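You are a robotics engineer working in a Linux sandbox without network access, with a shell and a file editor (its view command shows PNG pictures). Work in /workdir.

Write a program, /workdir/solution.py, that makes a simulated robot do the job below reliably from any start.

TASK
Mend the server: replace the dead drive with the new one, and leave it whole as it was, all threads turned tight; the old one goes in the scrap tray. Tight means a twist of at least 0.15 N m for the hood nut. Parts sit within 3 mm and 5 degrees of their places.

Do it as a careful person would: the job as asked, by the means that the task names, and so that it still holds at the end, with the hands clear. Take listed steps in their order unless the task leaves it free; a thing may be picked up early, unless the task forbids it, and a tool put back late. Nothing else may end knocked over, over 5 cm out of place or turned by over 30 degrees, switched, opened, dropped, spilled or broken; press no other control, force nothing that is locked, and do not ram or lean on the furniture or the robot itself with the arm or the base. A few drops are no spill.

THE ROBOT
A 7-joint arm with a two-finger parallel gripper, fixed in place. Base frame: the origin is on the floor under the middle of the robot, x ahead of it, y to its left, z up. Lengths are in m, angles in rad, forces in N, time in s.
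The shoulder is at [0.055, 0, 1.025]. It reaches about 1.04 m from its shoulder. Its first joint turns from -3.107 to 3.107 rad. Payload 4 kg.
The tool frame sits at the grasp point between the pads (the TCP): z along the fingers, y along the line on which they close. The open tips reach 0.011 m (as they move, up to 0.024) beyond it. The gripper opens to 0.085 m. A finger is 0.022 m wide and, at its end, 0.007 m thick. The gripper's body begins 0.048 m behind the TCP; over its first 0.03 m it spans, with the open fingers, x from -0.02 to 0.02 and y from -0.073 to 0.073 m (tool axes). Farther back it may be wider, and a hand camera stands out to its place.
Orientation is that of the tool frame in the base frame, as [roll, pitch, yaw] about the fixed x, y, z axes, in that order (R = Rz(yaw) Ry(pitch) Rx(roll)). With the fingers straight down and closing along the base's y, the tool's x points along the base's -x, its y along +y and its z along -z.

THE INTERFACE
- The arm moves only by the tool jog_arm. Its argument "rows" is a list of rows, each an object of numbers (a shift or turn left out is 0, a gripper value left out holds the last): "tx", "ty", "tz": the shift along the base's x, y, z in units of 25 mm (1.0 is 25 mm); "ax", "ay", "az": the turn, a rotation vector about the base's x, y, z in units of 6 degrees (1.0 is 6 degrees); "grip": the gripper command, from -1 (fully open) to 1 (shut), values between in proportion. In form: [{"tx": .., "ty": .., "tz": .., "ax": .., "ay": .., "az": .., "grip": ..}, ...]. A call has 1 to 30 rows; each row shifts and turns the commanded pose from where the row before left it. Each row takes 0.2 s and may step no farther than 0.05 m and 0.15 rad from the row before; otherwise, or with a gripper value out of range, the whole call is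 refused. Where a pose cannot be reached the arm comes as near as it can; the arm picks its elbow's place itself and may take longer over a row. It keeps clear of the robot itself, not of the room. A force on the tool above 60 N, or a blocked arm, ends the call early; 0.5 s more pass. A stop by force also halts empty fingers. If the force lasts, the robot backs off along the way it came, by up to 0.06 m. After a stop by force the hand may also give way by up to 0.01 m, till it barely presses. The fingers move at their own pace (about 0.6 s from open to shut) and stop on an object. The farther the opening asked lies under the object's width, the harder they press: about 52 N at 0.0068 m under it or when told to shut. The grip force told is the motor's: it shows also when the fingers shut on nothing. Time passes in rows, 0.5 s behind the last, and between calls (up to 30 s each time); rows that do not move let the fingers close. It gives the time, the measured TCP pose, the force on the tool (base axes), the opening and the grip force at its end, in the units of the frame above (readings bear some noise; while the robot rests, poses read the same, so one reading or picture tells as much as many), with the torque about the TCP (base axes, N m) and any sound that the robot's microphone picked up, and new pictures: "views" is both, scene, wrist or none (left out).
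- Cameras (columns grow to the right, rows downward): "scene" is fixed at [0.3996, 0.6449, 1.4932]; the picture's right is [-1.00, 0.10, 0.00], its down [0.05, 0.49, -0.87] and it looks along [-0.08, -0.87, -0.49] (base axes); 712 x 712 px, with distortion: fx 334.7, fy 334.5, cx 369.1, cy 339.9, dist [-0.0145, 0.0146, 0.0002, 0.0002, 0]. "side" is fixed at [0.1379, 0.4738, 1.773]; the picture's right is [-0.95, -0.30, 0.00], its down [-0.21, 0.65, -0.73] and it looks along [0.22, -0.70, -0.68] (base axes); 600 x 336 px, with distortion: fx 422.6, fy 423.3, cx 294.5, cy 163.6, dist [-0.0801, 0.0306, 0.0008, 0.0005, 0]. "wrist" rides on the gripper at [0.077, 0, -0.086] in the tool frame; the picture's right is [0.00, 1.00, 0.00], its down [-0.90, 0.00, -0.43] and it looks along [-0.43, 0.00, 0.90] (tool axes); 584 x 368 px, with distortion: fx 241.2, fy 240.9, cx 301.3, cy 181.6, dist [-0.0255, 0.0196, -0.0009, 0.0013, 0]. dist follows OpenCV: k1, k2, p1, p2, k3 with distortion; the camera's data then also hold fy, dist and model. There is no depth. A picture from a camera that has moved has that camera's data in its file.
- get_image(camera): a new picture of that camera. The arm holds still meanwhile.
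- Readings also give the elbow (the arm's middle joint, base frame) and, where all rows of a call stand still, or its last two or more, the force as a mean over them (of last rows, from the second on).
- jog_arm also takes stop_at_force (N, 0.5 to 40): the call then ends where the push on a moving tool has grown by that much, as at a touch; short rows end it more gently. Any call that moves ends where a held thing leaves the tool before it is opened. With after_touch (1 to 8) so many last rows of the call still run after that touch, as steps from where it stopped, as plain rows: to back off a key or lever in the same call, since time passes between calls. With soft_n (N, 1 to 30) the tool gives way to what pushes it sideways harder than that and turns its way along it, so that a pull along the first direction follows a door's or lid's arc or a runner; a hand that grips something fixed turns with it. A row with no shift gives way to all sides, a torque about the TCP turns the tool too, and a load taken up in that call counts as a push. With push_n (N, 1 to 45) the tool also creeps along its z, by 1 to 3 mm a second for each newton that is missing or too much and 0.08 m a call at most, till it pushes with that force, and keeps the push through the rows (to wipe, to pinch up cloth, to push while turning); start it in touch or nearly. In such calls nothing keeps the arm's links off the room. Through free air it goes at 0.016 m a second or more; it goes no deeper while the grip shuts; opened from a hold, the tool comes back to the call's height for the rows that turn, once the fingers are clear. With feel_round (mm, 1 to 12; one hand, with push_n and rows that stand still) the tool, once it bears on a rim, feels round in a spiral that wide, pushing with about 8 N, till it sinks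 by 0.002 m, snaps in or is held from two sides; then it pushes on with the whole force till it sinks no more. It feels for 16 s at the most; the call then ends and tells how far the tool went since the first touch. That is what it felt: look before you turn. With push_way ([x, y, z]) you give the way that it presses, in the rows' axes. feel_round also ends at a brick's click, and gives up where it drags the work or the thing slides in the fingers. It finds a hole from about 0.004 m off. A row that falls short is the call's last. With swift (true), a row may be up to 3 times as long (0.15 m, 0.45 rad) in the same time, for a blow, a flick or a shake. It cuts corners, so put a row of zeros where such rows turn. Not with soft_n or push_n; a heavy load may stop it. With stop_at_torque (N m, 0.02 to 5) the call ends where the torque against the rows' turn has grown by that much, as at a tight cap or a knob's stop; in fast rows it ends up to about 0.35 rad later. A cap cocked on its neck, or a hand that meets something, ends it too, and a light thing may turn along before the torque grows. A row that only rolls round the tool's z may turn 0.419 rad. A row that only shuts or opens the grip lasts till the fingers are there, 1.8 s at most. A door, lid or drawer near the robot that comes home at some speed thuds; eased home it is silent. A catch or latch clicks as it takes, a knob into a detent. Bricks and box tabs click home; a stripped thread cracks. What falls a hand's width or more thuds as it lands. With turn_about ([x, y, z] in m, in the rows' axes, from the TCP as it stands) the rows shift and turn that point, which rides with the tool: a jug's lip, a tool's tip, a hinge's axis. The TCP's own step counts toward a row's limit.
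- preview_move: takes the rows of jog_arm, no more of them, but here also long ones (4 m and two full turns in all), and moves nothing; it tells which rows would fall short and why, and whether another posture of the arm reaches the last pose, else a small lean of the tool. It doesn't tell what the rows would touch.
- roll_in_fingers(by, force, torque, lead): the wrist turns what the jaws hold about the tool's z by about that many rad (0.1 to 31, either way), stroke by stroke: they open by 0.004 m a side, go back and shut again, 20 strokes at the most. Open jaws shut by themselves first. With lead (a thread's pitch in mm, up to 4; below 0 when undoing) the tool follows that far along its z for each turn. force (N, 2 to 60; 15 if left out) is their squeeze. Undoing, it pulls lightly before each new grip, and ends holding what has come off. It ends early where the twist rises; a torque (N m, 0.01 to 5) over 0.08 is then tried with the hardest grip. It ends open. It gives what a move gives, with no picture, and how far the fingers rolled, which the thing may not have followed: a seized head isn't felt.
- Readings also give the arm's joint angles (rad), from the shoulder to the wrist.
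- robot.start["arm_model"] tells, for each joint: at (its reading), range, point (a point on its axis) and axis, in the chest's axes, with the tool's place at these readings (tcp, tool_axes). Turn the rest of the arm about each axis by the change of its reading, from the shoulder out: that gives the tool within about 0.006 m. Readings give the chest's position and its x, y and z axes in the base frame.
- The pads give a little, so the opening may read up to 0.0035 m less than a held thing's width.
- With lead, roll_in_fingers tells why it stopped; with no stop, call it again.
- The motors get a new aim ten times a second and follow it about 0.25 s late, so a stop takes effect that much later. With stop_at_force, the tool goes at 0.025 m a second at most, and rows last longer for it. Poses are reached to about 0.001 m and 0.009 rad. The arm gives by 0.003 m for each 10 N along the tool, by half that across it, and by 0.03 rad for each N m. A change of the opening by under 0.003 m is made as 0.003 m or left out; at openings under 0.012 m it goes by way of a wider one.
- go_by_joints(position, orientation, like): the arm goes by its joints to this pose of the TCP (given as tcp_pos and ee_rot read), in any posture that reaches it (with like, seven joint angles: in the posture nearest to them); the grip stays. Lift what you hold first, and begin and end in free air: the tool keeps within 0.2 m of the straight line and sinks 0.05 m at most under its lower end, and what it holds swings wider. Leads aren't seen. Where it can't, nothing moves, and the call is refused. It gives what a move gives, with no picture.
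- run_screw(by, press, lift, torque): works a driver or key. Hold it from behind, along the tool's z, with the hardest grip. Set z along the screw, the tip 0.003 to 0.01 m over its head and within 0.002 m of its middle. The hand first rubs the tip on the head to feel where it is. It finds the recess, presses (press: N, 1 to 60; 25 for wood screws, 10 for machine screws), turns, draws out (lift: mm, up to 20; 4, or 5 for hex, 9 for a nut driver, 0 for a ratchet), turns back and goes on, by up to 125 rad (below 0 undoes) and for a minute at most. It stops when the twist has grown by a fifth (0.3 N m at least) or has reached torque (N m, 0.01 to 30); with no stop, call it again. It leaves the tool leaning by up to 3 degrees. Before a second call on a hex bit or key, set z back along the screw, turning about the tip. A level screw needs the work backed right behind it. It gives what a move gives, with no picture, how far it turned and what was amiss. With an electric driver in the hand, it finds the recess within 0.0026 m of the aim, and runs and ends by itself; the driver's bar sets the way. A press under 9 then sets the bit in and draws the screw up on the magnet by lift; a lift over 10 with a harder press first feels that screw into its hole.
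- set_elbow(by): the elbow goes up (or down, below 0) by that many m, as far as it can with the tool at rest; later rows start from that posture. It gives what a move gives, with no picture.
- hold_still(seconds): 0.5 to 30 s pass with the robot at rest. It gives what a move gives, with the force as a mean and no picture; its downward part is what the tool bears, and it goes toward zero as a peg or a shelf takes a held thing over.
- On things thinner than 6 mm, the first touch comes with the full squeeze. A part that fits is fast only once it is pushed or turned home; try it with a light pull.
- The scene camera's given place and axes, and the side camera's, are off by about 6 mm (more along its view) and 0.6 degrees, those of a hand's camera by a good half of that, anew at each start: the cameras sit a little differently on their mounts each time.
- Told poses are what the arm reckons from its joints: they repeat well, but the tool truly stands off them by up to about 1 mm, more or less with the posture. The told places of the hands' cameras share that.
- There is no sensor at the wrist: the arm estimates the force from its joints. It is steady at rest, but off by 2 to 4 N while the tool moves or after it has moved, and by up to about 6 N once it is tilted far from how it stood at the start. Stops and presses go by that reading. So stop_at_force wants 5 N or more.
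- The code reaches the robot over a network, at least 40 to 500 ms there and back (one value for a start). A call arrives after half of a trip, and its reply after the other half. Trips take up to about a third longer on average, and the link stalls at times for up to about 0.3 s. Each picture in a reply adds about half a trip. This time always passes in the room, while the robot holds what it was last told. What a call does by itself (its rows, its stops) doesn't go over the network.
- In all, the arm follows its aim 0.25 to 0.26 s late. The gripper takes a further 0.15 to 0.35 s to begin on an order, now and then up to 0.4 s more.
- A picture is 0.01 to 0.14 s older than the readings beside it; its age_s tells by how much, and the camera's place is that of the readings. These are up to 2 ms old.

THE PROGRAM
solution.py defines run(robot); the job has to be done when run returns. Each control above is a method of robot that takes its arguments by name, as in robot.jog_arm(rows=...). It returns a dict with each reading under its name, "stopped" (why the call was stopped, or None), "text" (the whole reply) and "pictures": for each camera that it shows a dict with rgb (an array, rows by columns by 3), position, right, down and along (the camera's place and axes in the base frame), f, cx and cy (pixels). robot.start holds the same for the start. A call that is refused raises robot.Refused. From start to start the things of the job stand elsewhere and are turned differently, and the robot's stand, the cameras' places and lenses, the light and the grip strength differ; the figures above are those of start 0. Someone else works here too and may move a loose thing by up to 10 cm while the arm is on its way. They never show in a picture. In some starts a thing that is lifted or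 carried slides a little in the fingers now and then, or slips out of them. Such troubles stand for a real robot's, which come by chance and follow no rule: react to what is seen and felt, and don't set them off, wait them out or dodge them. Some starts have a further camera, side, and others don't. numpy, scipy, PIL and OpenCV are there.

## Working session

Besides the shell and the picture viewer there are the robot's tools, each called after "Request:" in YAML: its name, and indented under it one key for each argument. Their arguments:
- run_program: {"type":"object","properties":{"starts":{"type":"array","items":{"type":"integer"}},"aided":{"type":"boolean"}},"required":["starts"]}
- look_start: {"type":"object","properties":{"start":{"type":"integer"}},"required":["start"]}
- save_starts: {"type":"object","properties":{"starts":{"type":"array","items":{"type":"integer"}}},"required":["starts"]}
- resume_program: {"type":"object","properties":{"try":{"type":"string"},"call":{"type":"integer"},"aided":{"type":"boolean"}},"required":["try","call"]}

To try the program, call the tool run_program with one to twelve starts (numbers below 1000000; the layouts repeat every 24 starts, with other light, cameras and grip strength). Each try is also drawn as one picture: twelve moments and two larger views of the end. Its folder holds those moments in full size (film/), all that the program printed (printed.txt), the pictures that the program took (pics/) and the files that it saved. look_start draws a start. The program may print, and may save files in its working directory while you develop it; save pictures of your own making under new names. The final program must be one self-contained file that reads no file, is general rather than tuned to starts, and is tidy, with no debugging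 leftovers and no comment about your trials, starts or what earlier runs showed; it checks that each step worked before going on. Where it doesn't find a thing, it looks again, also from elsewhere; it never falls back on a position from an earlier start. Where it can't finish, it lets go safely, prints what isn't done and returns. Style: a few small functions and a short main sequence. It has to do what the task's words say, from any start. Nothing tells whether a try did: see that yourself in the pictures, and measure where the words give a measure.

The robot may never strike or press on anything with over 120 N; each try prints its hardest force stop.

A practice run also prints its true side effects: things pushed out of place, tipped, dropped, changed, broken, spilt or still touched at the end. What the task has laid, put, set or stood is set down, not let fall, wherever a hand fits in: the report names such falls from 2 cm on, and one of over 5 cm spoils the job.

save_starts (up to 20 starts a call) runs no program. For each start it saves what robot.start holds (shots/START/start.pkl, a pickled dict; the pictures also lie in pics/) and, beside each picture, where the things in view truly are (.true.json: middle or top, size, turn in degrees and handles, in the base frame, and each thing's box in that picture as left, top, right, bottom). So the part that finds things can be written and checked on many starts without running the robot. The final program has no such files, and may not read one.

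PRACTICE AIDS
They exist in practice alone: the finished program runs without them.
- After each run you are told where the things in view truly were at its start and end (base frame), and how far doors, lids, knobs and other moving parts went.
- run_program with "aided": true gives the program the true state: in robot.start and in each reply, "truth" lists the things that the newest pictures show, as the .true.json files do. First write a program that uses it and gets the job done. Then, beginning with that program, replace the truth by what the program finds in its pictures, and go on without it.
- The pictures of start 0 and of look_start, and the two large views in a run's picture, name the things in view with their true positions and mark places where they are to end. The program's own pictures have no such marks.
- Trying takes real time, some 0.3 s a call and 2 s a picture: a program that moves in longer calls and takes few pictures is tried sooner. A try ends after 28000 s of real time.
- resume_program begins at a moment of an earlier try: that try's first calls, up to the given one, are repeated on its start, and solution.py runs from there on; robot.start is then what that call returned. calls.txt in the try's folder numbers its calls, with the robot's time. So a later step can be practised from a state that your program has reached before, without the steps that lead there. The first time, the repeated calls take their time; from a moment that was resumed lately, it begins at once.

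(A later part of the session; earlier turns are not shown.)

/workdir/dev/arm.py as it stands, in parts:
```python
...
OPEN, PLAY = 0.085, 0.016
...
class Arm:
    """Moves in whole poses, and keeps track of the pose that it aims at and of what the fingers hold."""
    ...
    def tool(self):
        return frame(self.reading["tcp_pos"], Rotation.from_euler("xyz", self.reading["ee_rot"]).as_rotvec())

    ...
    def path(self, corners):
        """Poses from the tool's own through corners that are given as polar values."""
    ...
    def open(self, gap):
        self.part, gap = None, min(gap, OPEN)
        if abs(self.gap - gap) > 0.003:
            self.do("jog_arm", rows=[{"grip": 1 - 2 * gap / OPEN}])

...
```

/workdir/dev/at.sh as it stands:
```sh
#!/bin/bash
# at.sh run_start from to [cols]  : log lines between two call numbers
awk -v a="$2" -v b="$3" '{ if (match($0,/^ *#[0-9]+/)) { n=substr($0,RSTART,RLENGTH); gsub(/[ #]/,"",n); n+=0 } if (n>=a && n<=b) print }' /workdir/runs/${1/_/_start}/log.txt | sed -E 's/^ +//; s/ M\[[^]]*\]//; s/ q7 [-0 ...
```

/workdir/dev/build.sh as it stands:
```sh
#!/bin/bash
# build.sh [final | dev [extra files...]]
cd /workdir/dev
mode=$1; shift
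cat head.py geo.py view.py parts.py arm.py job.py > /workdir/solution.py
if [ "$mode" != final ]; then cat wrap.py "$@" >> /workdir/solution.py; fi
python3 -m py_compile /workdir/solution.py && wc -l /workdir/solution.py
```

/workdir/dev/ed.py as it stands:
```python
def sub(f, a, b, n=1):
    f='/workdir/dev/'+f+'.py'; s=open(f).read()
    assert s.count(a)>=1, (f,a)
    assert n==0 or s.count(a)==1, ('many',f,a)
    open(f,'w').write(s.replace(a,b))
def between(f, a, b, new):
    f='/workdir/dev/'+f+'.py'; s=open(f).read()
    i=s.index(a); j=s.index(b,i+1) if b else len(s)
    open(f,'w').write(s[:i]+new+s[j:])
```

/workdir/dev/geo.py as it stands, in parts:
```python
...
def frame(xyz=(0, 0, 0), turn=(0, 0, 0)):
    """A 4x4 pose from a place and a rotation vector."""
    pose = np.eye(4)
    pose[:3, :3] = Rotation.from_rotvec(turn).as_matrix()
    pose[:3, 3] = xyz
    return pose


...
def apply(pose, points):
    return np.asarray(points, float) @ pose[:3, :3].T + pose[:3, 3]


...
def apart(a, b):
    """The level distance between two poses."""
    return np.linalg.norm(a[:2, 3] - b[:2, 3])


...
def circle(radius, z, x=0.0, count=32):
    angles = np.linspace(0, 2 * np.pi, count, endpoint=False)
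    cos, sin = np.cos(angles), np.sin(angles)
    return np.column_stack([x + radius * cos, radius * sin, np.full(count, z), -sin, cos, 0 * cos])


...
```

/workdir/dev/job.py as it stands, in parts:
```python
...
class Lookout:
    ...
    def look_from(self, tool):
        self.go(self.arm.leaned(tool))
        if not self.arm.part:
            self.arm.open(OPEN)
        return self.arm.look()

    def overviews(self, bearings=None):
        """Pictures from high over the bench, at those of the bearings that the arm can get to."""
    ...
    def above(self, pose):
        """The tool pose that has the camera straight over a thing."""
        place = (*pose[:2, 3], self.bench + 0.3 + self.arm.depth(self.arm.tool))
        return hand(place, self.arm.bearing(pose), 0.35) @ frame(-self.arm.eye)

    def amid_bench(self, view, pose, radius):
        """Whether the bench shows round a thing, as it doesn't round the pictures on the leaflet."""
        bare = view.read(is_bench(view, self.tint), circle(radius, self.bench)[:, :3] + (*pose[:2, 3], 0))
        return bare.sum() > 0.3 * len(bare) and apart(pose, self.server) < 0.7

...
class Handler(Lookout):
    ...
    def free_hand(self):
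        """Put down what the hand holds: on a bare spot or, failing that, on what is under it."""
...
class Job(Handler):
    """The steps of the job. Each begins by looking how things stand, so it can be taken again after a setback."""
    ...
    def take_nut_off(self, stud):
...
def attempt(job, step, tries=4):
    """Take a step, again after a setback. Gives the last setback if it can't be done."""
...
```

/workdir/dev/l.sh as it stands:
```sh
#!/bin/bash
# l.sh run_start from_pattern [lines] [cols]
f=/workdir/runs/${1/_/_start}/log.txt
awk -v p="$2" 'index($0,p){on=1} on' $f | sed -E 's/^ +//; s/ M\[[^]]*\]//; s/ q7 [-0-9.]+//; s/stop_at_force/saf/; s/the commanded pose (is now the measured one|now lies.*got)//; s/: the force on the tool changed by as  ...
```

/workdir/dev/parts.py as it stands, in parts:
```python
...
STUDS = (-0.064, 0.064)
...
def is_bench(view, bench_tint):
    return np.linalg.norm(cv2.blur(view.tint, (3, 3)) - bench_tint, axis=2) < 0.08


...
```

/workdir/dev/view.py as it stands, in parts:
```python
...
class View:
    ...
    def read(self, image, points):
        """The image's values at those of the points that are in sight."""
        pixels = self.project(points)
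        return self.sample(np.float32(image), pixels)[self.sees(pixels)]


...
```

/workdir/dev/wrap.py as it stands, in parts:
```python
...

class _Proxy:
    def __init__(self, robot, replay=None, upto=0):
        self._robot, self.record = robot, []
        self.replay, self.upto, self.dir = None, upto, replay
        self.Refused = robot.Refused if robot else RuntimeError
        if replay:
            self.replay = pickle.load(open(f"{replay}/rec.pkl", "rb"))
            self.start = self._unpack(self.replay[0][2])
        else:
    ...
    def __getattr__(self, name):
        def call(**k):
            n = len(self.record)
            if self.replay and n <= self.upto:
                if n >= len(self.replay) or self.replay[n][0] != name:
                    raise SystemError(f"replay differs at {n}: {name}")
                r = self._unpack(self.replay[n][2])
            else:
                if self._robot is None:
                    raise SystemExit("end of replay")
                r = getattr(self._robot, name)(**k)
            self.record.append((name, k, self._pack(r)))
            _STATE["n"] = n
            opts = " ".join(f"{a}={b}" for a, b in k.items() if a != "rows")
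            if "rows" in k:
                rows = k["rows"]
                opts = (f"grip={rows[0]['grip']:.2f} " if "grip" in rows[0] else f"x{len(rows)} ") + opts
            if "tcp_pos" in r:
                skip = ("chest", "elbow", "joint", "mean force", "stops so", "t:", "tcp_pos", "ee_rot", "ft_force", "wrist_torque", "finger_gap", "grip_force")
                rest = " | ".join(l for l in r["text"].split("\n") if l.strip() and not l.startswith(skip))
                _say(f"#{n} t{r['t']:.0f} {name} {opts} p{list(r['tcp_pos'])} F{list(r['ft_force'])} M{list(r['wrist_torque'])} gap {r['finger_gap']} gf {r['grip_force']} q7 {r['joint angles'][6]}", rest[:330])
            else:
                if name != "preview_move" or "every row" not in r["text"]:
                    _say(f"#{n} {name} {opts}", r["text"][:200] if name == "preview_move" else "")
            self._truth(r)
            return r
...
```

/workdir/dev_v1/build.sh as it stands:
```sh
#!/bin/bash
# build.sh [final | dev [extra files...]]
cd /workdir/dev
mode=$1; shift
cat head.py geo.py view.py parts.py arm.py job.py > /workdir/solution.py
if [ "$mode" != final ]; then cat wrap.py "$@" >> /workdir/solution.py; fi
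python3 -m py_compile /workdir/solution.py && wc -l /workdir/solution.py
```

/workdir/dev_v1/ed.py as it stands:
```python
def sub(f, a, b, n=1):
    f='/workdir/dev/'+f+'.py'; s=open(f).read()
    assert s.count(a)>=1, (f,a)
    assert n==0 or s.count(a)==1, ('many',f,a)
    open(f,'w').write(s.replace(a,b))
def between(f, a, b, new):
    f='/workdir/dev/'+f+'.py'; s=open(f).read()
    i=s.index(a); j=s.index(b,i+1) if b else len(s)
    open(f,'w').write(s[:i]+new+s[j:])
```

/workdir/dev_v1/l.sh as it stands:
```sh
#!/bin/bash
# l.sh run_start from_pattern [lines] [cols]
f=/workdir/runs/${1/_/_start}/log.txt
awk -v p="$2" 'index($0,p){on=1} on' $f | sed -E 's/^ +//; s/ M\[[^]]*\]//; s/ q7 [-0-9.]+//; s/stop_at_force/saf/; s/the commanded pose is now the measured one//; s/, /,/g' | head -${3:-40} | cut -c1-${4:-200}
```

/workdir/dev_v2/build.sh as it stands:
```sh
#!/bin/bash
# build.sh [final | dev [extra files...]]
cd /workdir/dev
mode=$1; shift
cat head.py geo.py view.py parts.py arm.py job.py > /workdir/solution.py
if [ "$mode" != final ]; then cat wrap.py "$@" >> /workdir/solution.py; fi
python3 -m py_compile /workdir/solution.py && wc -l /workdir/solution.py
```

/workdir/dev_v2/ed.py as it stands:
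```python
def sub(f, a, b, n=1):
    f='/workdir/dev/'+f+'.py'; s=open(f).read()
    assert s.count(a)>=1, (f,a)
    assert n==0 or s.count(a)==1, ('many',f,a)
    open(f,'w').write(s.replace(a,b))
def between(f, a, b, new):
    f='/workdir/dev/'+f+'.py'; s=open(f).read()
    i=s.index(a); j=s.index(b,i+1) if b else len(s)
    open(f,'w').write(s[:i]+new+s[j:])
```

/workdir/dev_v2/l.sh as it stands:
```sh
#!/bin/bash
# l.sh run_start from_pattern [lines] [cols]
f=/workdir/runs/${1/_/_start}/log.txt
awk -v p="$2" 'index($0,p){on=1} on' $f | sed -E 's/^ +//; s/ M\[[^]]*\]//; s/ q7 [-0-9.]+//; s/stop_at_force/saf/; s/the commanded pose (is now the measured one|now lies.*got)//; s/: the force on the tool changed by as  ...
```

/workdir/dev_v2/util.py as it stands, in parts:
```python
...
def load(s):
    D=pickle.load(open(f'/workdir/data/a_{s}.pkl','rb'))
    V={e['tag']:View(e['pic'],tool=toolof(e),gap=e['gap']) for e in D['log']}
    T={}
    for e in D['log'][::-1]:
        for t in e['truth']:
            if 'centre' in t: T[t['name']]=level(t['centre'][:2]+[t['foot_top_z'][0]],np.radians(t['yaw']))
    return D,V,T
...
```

```bash
cd /workdir; for f in $(grep -l "left the tool\|slipped out" runs/*/log.txt); do echo "== $f"; n=$(grep -n "left the tool\|slipped out" $f | head -1 | cut -d: -f1); sed -n "$((n-4)),$((n+1))p" $f | sed -E 's/^ +//; s/ M\[[^]]*\]//; s/ q7 [-0-9.]+//; s/ F\[[^]]*\]//; s/, /,/g; s/jog_arm //' | cut -c1-190; done; ls runs/021_start37
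```

```text
== runs/017_start12/log.txt
#247 t774 hold_still seconds=0.5 p[0.3552,-0.5617,0.8981] gap 0.0141 gf 35.5 
< take <0.3550,-0.5620,0.8230 y-116.1 t0.000>
< take_hood <0.3550,-0.5620,0.8230 y-116.1 t0.000>
> lift 0.0690 12
#248 t777 x23 stop_at_force=12 p[0.3545,-0.5621,0.9228] gap 0.0 gf 29.2 stopped in row 9: the held thing left the tool; the commanded pose is now the measured one
TRUTH server hood [0.355,-0.563,0.856] y-116.0 t0
== runs/017_start7/log.txt
#309 t859 x10 stop_at_force=15 p[0.3437,-0.5735,0.9936] gap 0.072 gf 48.6 
TRUTH dead drive [0.342,-0.574,0.956] y-124.0 t1
> find_tray
> find scrap tray _ 0.1300 <0.5389,-0.3935,0.7404 y44.6 t0.000> 0.8500
#311 t864 x30  p[0.4431,-0.4697,1.0121] gap 0.0611 gf 0.0 heard: thud | stopped in row 20: the held thing left the tool; the commanded pose is now the measured one
TRUTH dead drive [0.445,-0.46,0.772] y-131.0 t64; scrap tray [0.538,-0.396,0.757] y-135.0 t0
== runs/020_start31/log.txt
> park <0.3505,-0.5628,0.7403 y-123.7 t0.000> (0.0800,0.0500) 0.0400 0.0400
> free_spot <0.3505,-0.5628,0.7403 y-123.7 t0.000> (0.0800,0.0500) 0.0400
< free_spot <0.2350,-0.4950,0.7403 y-123.7 t0.000>
TRUTH server hood [0.351,-0.563,0.925] y-124.0 t0
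#243 t792 x10  p[0.2367,-0.4963,0.974] gap 0.0 gf 32.6 heard: thud | stopped in row 10: the held thing left the tool; the commanded pose is now the measured one
TRUTH server hood [0.245,-0.511,0.774] y-137.0 t0; hood nut1 [0.336,-0.425,0.747] y-144.0 t177
== runs/021_start36/log.txt
> check_load
#131 get_image camera=wrist 
best (<0.3548,-0.3550,0.9254 y-58.4 t0.006>,0.5556)
#133 t421 x1  p[0.355,-0.355,0.9255] gap 0.022 gf 35.7 
#134 t424 x29 stop_at_force=12 p[0.3548,-0.3551,0.8735] gap 0.0 gf 28.3 heard: thud | stopped in row 11: the held thing left the tool; the commanded pose is now the measured one
TRUTH hood nut1 [0.355,-0.355,0.747] y-163.0 t0
== runs/021_start37/log.txt
> free_spot <-0.0594,-0.5417,0.7406 y-102.4 t0.000> [(64,3)] 0.0450
< free_spot <-0.0550,-0.6250,0.7406 y-102.4 t0.000>
#129 t631 x30  p[-0.013,-0.6374,0.9263] gap 0.0219 gf 40.5 
TRUTH hood nut2 [-0.013,-0.637,0.902] y-100.0 t0
#130 t635 x30  p[-0.0445,-0.629,0.9262] gap 0.0 gf 32.7 heard: thud | stopped in row 18: the held thing left the tool; the commanded pose is now the measured one
TRUTH hood nut2 [-0.049,-0.57,0.746] y159.0 t180
== runs/021_start42/log.txt
#162 t720 grip=1.00  p[0.2012,-0.5735,0.8981] gap 0.0139 gf 43.1 
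#163 t722 hold_still seconds=0.5 p[0.2012,-0.5735,0.8981] gap 0.0139 gf 43.0 
< take <0.2008,-0.5737,0.8235 y161.9 t0.000>
> lift 0.1600 12
#164 t725 x20 stop_at_force=12 p[0.2008,-0.5739,0.9335] gap 0.0 gf 30.4 stopped in row 10: the held thing left the tool; the commanded pose is now the measured one
TRUTH server hood [0.201,-0.573,0.856] y161.0 t0
calls.txt
film
film.png
log.txt
pics
printed.txt
rec.pkl
solution.py
```

```bash
cd /workdir; python3 dev/slides.py 021 2>/dev/null | tail -15; cat dev/slides.py | head -30; python3 - <<'E'
import pickle
R=pickle.load(open('/workdir/runs/021_start37/rec.pkl','rb'))
print([ (t['name'],{k:v for k,v in t.items() if k not in('name',)}) for t in R[0][2]['truth'] if 'nut' in t['name'] or 'drive' in t['name']][:3])
print(R[0][2]['arm_model'])
E
```

```text
021_start36 #134 SLIP hood nut z=0.8735 dt=45 thud ; #279 slide dead drive [-2, 0, 1] tilt -4 z=0.8438 dt=35 ; #282 slide dead drive [4, 0, -1] tilt 10 z=0.8056 dt=41 ; #604 SLIP None z=0.9128 dt=0 
021_start37 #130 SLIP hood nut z=0.9262 dt=14 thud ; #268 slide new drive [-3, -1, 4] tilt -3 z=1.0245 dt=15 ; #274 slide new drive [0, 0, 0] tilt 4 z=0.9942 dt=25 ; #277 slide new drive [0, 0, 0] tilt -5 z=0.9993 dt=29 ; #323 slide server hood [0, 0, 8] tilt -0 z=0.9743 dt=8
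021_start38 
021_start39 
021_start40 #246 slide dead drive [3, 0, 1] tilt 6 z=0.8042 dt=47
021_start41 #232 slide dead drive [3, 1, 1] tilt 4 z=0.8063 dt=45
021_start42 #164 SLIP server hood z=0.9335 dt=4  ; #241 slide dead drive [2, 1, 0] tilt 4 z=0.8058 dt=51 ; #355 slide server hood [1, 0, 4] tilt -0 z=0.9736 dt=10
021_start43 
021_start44 
021_start45 
021_start46 #247 slide dead drive [3, 0, 1] tilt 6 z=0.8046 dt=48
021_start47 
# list slides and slips in aided runs
import sys,pickle,glob,numpy as np
from scipy.spatial.transform import Rotation
for d in sorted(glob.glob(f'/workdir/runs/{sys.argv[1]}_start*')):
    R=pickle.load(open(d+'/rec.pkl','rb')); ref=None; out=[]
    for n,(name,k,r) in enumerate(R):
        if 'tcp_pos' not in r: continue
        if 'left the tool' in (r['stopped'] or ''): out.append(f"#{n} SLIP {ref and ref[0]} z={r['tcp_pos'][2]} dt={r['t']-ref[4] if ref else 0:.0f} {r.get('heard','')}"); ref=None; continue
        if r['grip_force']<10 or r['finger_gap']<0.008 or name=='roll_in_fingers': ref=None; continue
        M=Rotation.from_euler('xyz',r['ee_rot']).as_matrix()
        C=[t for t in r.get('truth',[]) if 'centre' in t and t['name'] in ('hood nut','server hood','dead drive','new drive')]
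        want={'hood nut':0.022,'server hood':0.014,'dead drive':0.072,'new drive':0.072}
        C=[t for t in C if abs(want[t['name']]-r['finger_gap'])<0.003 or (r['finger_gap']<0.018 and 'drive' in t['name'])]
        if not C: continue
        t=min(C,key=lambda t:np.linalg.norm(np.array(t['centre'])-r['tcp_pos']))
        rel=M.T@(np.array(t['centre'])-r['tcp_pos'])
        if np.linalg.norm(rel)>0.08: continue
        dt=t['tilt']-np.degrees(np.arccos(-M[2,2]))
        if ref is None or ref[0]!=t['name']: ref=[t['name'],rel,dt,n,r['t']]; continue
        if np.linalg.norm(rel-ref[1])>0.0024 or abs(dt-ref[2])>2.5:
            if not (t['name']=='dead drive' and t['tilt']>54): out.append(f"#{n} slide {t['name']} {np.round((rel-ref[1])*1000).astype(int).tolist()} tilt {dt-ref[2]:.0f} z={r['tcp_pos'][2]} dt={r['t']-ref[4]:.0f}")
            ref[1],ref[2]=rel,dt
    print(d.split('/')[-1], ' ; '.join(out[:8]))
[('new drive', {'centre': [-0.15, -0.55, 0.801], 'size': [0.015, 0.072, 0.115], 'yaw': 180.0, 'tilt': 0, 'foot_top_z': [0.744, 0.859]}), ('hood nut', {'centre': [0.153, -0.619, 0.878], 'size': [0.022, 0.022, 0.013], 'yaw': -168.0, 'tilt': 0, 'foot_top_z': [0.872, 0.885]}), ('hood nut', {'centre': [0.028, -0.646, 0.878], 'size': [0.022, 0.022, 0.013], 'yaw': -168.0, 'tilt': 0, 'foot_top_z': [0.872, 0.885]})]
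{'at': [-0.73426, 0.36163, 0.33615, 1.39644, -0.11868, 1.4015, -2.07136], 'range': [[-3.05433, 3.05433], [-2.19911, 2.19911], [-3.05433, 3.05433], [0.03491, 2.53073], [-3.05433, 3.05433], [-2.04204, 2.04204], [-3.05433, 3.05433]], 'point': [[0.06, 0.0, -0.1284], [0.0564, -0.004, 0.0], [0.1074, -0.0586, 0.1968], [0.1681, -0.1053, 0.3928], [0.2723, -0.2825, 0.3573], [0.3226, -0.374, 0.3396], [0.3229, -0.3742, 0.1722]], 'axis': [[0.0, 0.0, 1.0], [0.67, 0.7423, 0.0], [-0.2627, 0.2371, -0.9353], [0.8616, 0.494, -0.1167], [-0.4734, 0.8649, 0.1667], [0.8772, 0.4801, 0.0001], [-0.001, 0.0016, 1.0]], 'slides': [False, False, False, False, False, False, False], 'tcp': [0.3231, -0.3744, 0.0301], 'tool_axes': [[-1.0, -0.0002, -0.001], [-0.0002, 1.0, -0.0016], [0.001, -0.0016, -1.0]]}
```

```bash
cd /workdir; cat runs/020_start31/printed.txt | tail -5; grep -n "nut[12]" runs/020_start31/log.txt | sed -E 's/ +/ /g' | awk -F: '$1>400' | cut -c1-170 | head -12; echo; dev/l.sh 021_37 "> put_nut_on" 400 230 | grep -A12 "> seat" | head -60
```

```text
Could not take the hood off: the part slipped out of the fingers.

> seat <0.1516,-0.6197,0.8776 y-77.6 t0.000> 0.0300 0.0025
#407 t1113 jog_arm x1  p[0.152,-0.6201,0.9342] F[-0.3,2.5,-1.1] gap 0.0216 gf 40.5 
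TRUTH hood nut2 [0.152,-0.618,0.914] y82.0 t180
> check_load
#408 get_image camera=wrist 
best (<0.1520,-0.6200,0.9357 y-77.4 t0.003>,0.4167)
> lower <0.1516,-0.6197,0.8776 y-77.6 t0.000> 0.0300
#409 t1114 jog_arm x1  p[0.152,-0.62,0.9343] F[-0.3,2.5,-1.2] gap 0.0216 gf 40.6 
#410 t1120 jog_arm x22 saf=6 p[0.1525,-0.6199,0.8989] F[1.2,1.6,0.5] gap 0.0216 gf 41.0 stopped in row 22; 
TRUTH server hood [0.089,-0.633,0.856] y-168.0 t0; hood nut2 [0.152,-0.618,0.878] y82.0 t180
< lower -0.0052
#411 t1121 jog_arm x1  p[0.1525,-0.6199,0.8989] F[1.1,2.1,0.0] gap 0.0216 gf 40.7 
TRUTH hood nut2 [0.152,-0.618,0.879] y82.0 t180
```

```bash
cd /workdir; dev/at.sh 021_37 411 430 420 | cut -c1-420; python3 - <<'E'
import pickle
R=pickle.load(open('/workdir/runs/021_start37/rec.pkl','rb'))
print([i for i,x in enumerate(R) if x[0]=='get_image' and 380<i<440])
print(R[412][2]['text'][-700:])
E
```

```text
#411 t1121 x1  p[0.1525,-0.6199,0.8989] F[1.1,2.1,0.0] gap 0.0216 gf 40.7 
TRUTH hood nut2 [0.152,-0.618,0.879] y82.0 t180
#412 t1168 roll_in_fingers by=12.0 lead=0.8 force=15 torque=0.25 p[0.1523,-0.618,0.8989] F[0.2,0.9,-1.9] gap 0.0324 gf 0.1 fingers rolled: 12.008 | strokes: 5
TRUTH hood nut2 [0.153,-0.618,0.878] y120.0 t180
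#413 t1169 x1  p[0.1516,-0.6193,0.8976] F[0.2,0.9,-1.1] gap 0.0324 gf 0.0 
#414 t1226 roll_in_fingers by=12.0 lead=0.8 force=15 torque=0.25 p[0.1534,-0.6185,0.8983] F[0.7,1.5,0.0] gap 0.0324 gf 0.1 fingers rolled: 12.008 | strokes: 5
TRUTH server hood [0.09,-0.633,0.856] y-168.0 t0; hood nut2 [0.153,-0.618,0.878] y154.0 t180
#415 t1227 x1  p[0.1515,-0.6202,0.8971] F[0.1,2.1,0.2] gap 0.0324 gf 0.1 
#416 t1284 roll_in_fingers by=12.0 lead=0.8 force=15 torque=0.25 p[0.1526,-0.6189,0.8966] F[1.3,1.9,0.0] gap 0.0324 gf 0.0 fingers rolled: 12.008 | strokes: 5
TRUTH hood nut2 [0.153,-0.618,0.878] y-173.0 t180
#417 t1285 x1  p[0.1515,-0.6192,0.8979] F[0.2,2.8,0.6] gap 0.0324 gf 0.1 
#418 t1343 roll_in_fingers by=12.0 lead=0.8 force=15 torque=0.25 p[0.1527,-0.6191,0.8972] F[1.6,1.4,-1.2] gap 0.0324 gf 0.0 fingers rolled: 12.008 | strokes: 6
TRUTH hood nut2 [0.153,-0.618,0.878] y-143.0 t180
#419 t1344 x1  p[0.1513,-0.6196,0.8985] F[-0.5,2.0,-1.9] gap 0.0324 gf 0.1 
#420 t1401 roll_in_fingers by=12.0 lead=0.8 force=15 torque=0.25 p[0.1523,-0.6191,0.8986] F[-0.3,1.8,0.2] gap 0.0324 gf 0.1 fingers rolled: 12.008 | strokes: 6
TRUTH hood nut2 [0.152,-0.619,0.878] y-104.0 t180
#421 t1402 x1  p[0.1522,-0.6191,0.8986] F[-0.3,1.8,0.2] gap 0.0324 gf 0.0 
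#422 t1450 roll_in_fingers by=12.0 lead=0.8 force=15 torque=0.25 p[0.1525,-0.6194,0.8981] F[-0.8,2.3,-0.4] gap 0.0324 gf 0.0 fingers rolled: 12.008 | strokes: 5
TRUTH server hood [0.09,-0.633,0.856] y-169.0 t0; hood nut2 [0.152,-0.619,0.878] y-74.0 t180
#423 t1451 x1  p[0.1525,-0.6194,0.8981] F[-0.7,2.3,-0.4] gap 0.0324 gf 0.1 
#424 t1508 roll_in_fingers by=12.0 lead=0.8 force=15 torque=0.18 p[0.1525,-0.6192,0.8981] F[0.6,1.5,-0.6] gap 0.0324 gf 0.0 fingers rolled: 12.008 | strokes: 5
TRUTH hood nut2 [0.153,-0.619,0.878] y-49.0 t180
#425 t1509 x1  p[0.1513,-0.6196,0.8983] F[0.7,1.9,-0.7] gap 0.0324 gf 0.1 
#426 t1566 roll_in_fingers by=12.0 lead=0.8 force=15 torque=0.18 p[0.1525,-0.6199,0.8979] F[-0.3,0.8,0.0] gap 0.0324 gf 0.0 fingers rolled: 12.008 | strokes: 5
TRUTH server hood [0.09,-0.633,0.856] y-168.0 t0; hood nut2 [0.152,-0.619,0.878] y-15.0 t180
! put_nut_on the nut doesn't get tight
> free_hand
> put_nut_on -0.0640
> find_server
> find server _ 0.1300 <0.0891,-0.6334,0.7406 y-167.6 t0.000>
#428 t1572 x26  p[0.0868,-0.5915,0.9571] F[2.5,1.1,-0.9] gap 0.0324 gf 0.1 
#429 t1573 grip=-1.00  p[0.0869,-0.5916,0.9559] F[2.4,0.5,-2.2] gap 0.0852 gf 0.0 
#430 get_image 
< find <0.0895,-0.6335,0.8236 y11.5 t0.000>
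> over_stud -0.0640
[381, 384, 387, 390, 395, 404, 408, 430, 434, 436]
t: 1168.1
tcp_pos: [0.1523, -0.618, 0.8989]
ee_rot: [-3.136, -0.005, 2.358]
ft_force: [0.2, 0.9, -1.9]
mean force: [0.25, 0.82, -1.77]
wrist_torque: [-0.06, -0.01, -0.08]
finger_gap: 0.0324
grip_force: 0.1
joint angles: [-1.124, 0.944, 0.747, 0.995, -0.585, 1.388, -2.185]
elbow: [0.202, -0.313, 1.268]
chest position: [-0.0001, -0.0, 1.0248]
chest axes: [[1.0, 0.0, 0.0], [0.0, 1.0, 0.0], [0.0, 0.0, 1.0]]
fingers rolled: 12.008
strokes: 5
```

```bash
cd /workdir; cp -r dev dev_v3; python3 - <<'E'
import sys; sys.path.insert(0,'/workdir/dev')
from ed import *
sub('job','''        bare = view.read(is_bench(view, self.tint), circle(radius, self.bench)[:, :3] + (*pose[:2, 3], 0))
        return bare.sum() > 0.3 * len(bare) and apart(pose, self.server) < 0.7''',
'''        around = np.vstack([circle(share * radius, self.bench)[:, :3] for share in (1, 1.3, 1.6)])
        bare = view.read(is_bench(view, self.tint), around + (*pose[:2, 3], 0))
        return bare.sum() > 0.27 * len(bare) and apart(pose, self.server) < 0.7''')
sub('wrap','''                r = getattr(self._robot, name)(**k)
''','''                r = _inject(self._robot, name, k) or getattr(self._robot, name)(**k)
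''')
sub('wrap','''class _Proxy:''','''SLIPS = {}  # (part name, number of its carry) -> path length after which it is let fall
_CARRY = dict(counts={}, key=None, gone=0.0, arm=None)
_grasp = Arm.grasp


def _counting_grasp(self, part, pose, width):
    _grasp(self, part, pose, width)
    _CARRY["counts"][part.name] = _CARRY["counts"].get(part.name, 0) + 1
    _CARRY.update(key=(part.name, _CARRY["counts"][part.name]), gone=0.0, arm=self)


Arm.grasp = _counting_grasp


def _inject(robot, name, k):
    arm = _CARRY["arm"]
    if name != "jog_arm" or not arm or not arm.part or _CARRY["key"] not in SLIPS or "tx" not in k["rows"][0]:
        return None
    for i, row in enumerate(k["rows"]):
        _CARRY["gone"] += 0.025 * np.linalg.norm([row["tx"], row["ty"], row["tz"]])
        if _CARRY["gone"] > SLIPS[_CARRY["key"]]:
            print(f"INJECT {_CARRY['key']} at {SLIPS.pop(_CARRY['key']):.3f}")
            rows = [dict(each) for each in k["rows"][:i + 3]]
            rows[i]["grip"] = max(-1, 1 - 2 * (arm.width + 0.007) / OPEN)
            robot.jog_arm(**{**k, "rows": rows})
            r = dict(robot.jog_arm(rows=[{"grip": 1.0}]))
            r["stopped"] = "the held thing left the tool"
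            r["text"] += "\\nthe held thing left the tool"
            return r


class _Proxy:''')
E
cat > dev/x_drops.py <<'E'


def MAIN(robot):
    job = Job(robot)
    rng = np.random.default_rng(int(abs(robot.start["tcp_pos"][0]) * 1e4))
    SLIPS.update({("nut", 1): rng.uniform(0.03, 0.2), ("nut", 2): rng.uniform(0.02, 0.12),
                  ("dead drive", 1): rng.uniform(0.12, 0.32), ("new drive", 1): rng.uniform(0.04, 0.35)})

    def shots(name):
        job.arm.part = None
        views = list(job.overviews())
        things = [t for x in robot.record[-12:] for t in x[2].get("truth") or [] if t["name"] == name and "centre" in t]
        if not things:
            print("not in view", name); return
        t = min(things, key=lambda t: np.linalg.norm(np.array(t["centre"][:2]) - where[:2]))
        print(name, t["centre"], t["yaw"], t["tilt"], "in server frame", np.round(apply(np.linalg.inv(job.server), t["centre"]), 3), "#", len(robot.record))
        for side in (0, -0.07, 0.07):
            job.look_from(job.above(frame(t["centre"])) @ frame((0, side, 0)))

    for step in (job.survey, job.feel_bench, job.calibrate, job.bring_server_near):
        attempt(job, step)
    for name, step in (("hood nut", lambda: job.take_nut_off(STUDS[0])), ("hood nut", lambda: job.take_nut_off(STUDS[1])),
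                       (None, job.take_hood_off), ("dead drive", job.scrap_dead_drive), ("new drive", job.fit_new_drive)):
        try:
            step()
        except Setback as e:
            where = job.arm.tool[:3, 3]
            if name and "slipped" in str(e):
                shots(name)
            else:
                job.free_hand()
                if attempt(job, step):
                    return
E
dev/build.sh dev x_drops.py
```

```text
1490 /workdir/solution.py
```

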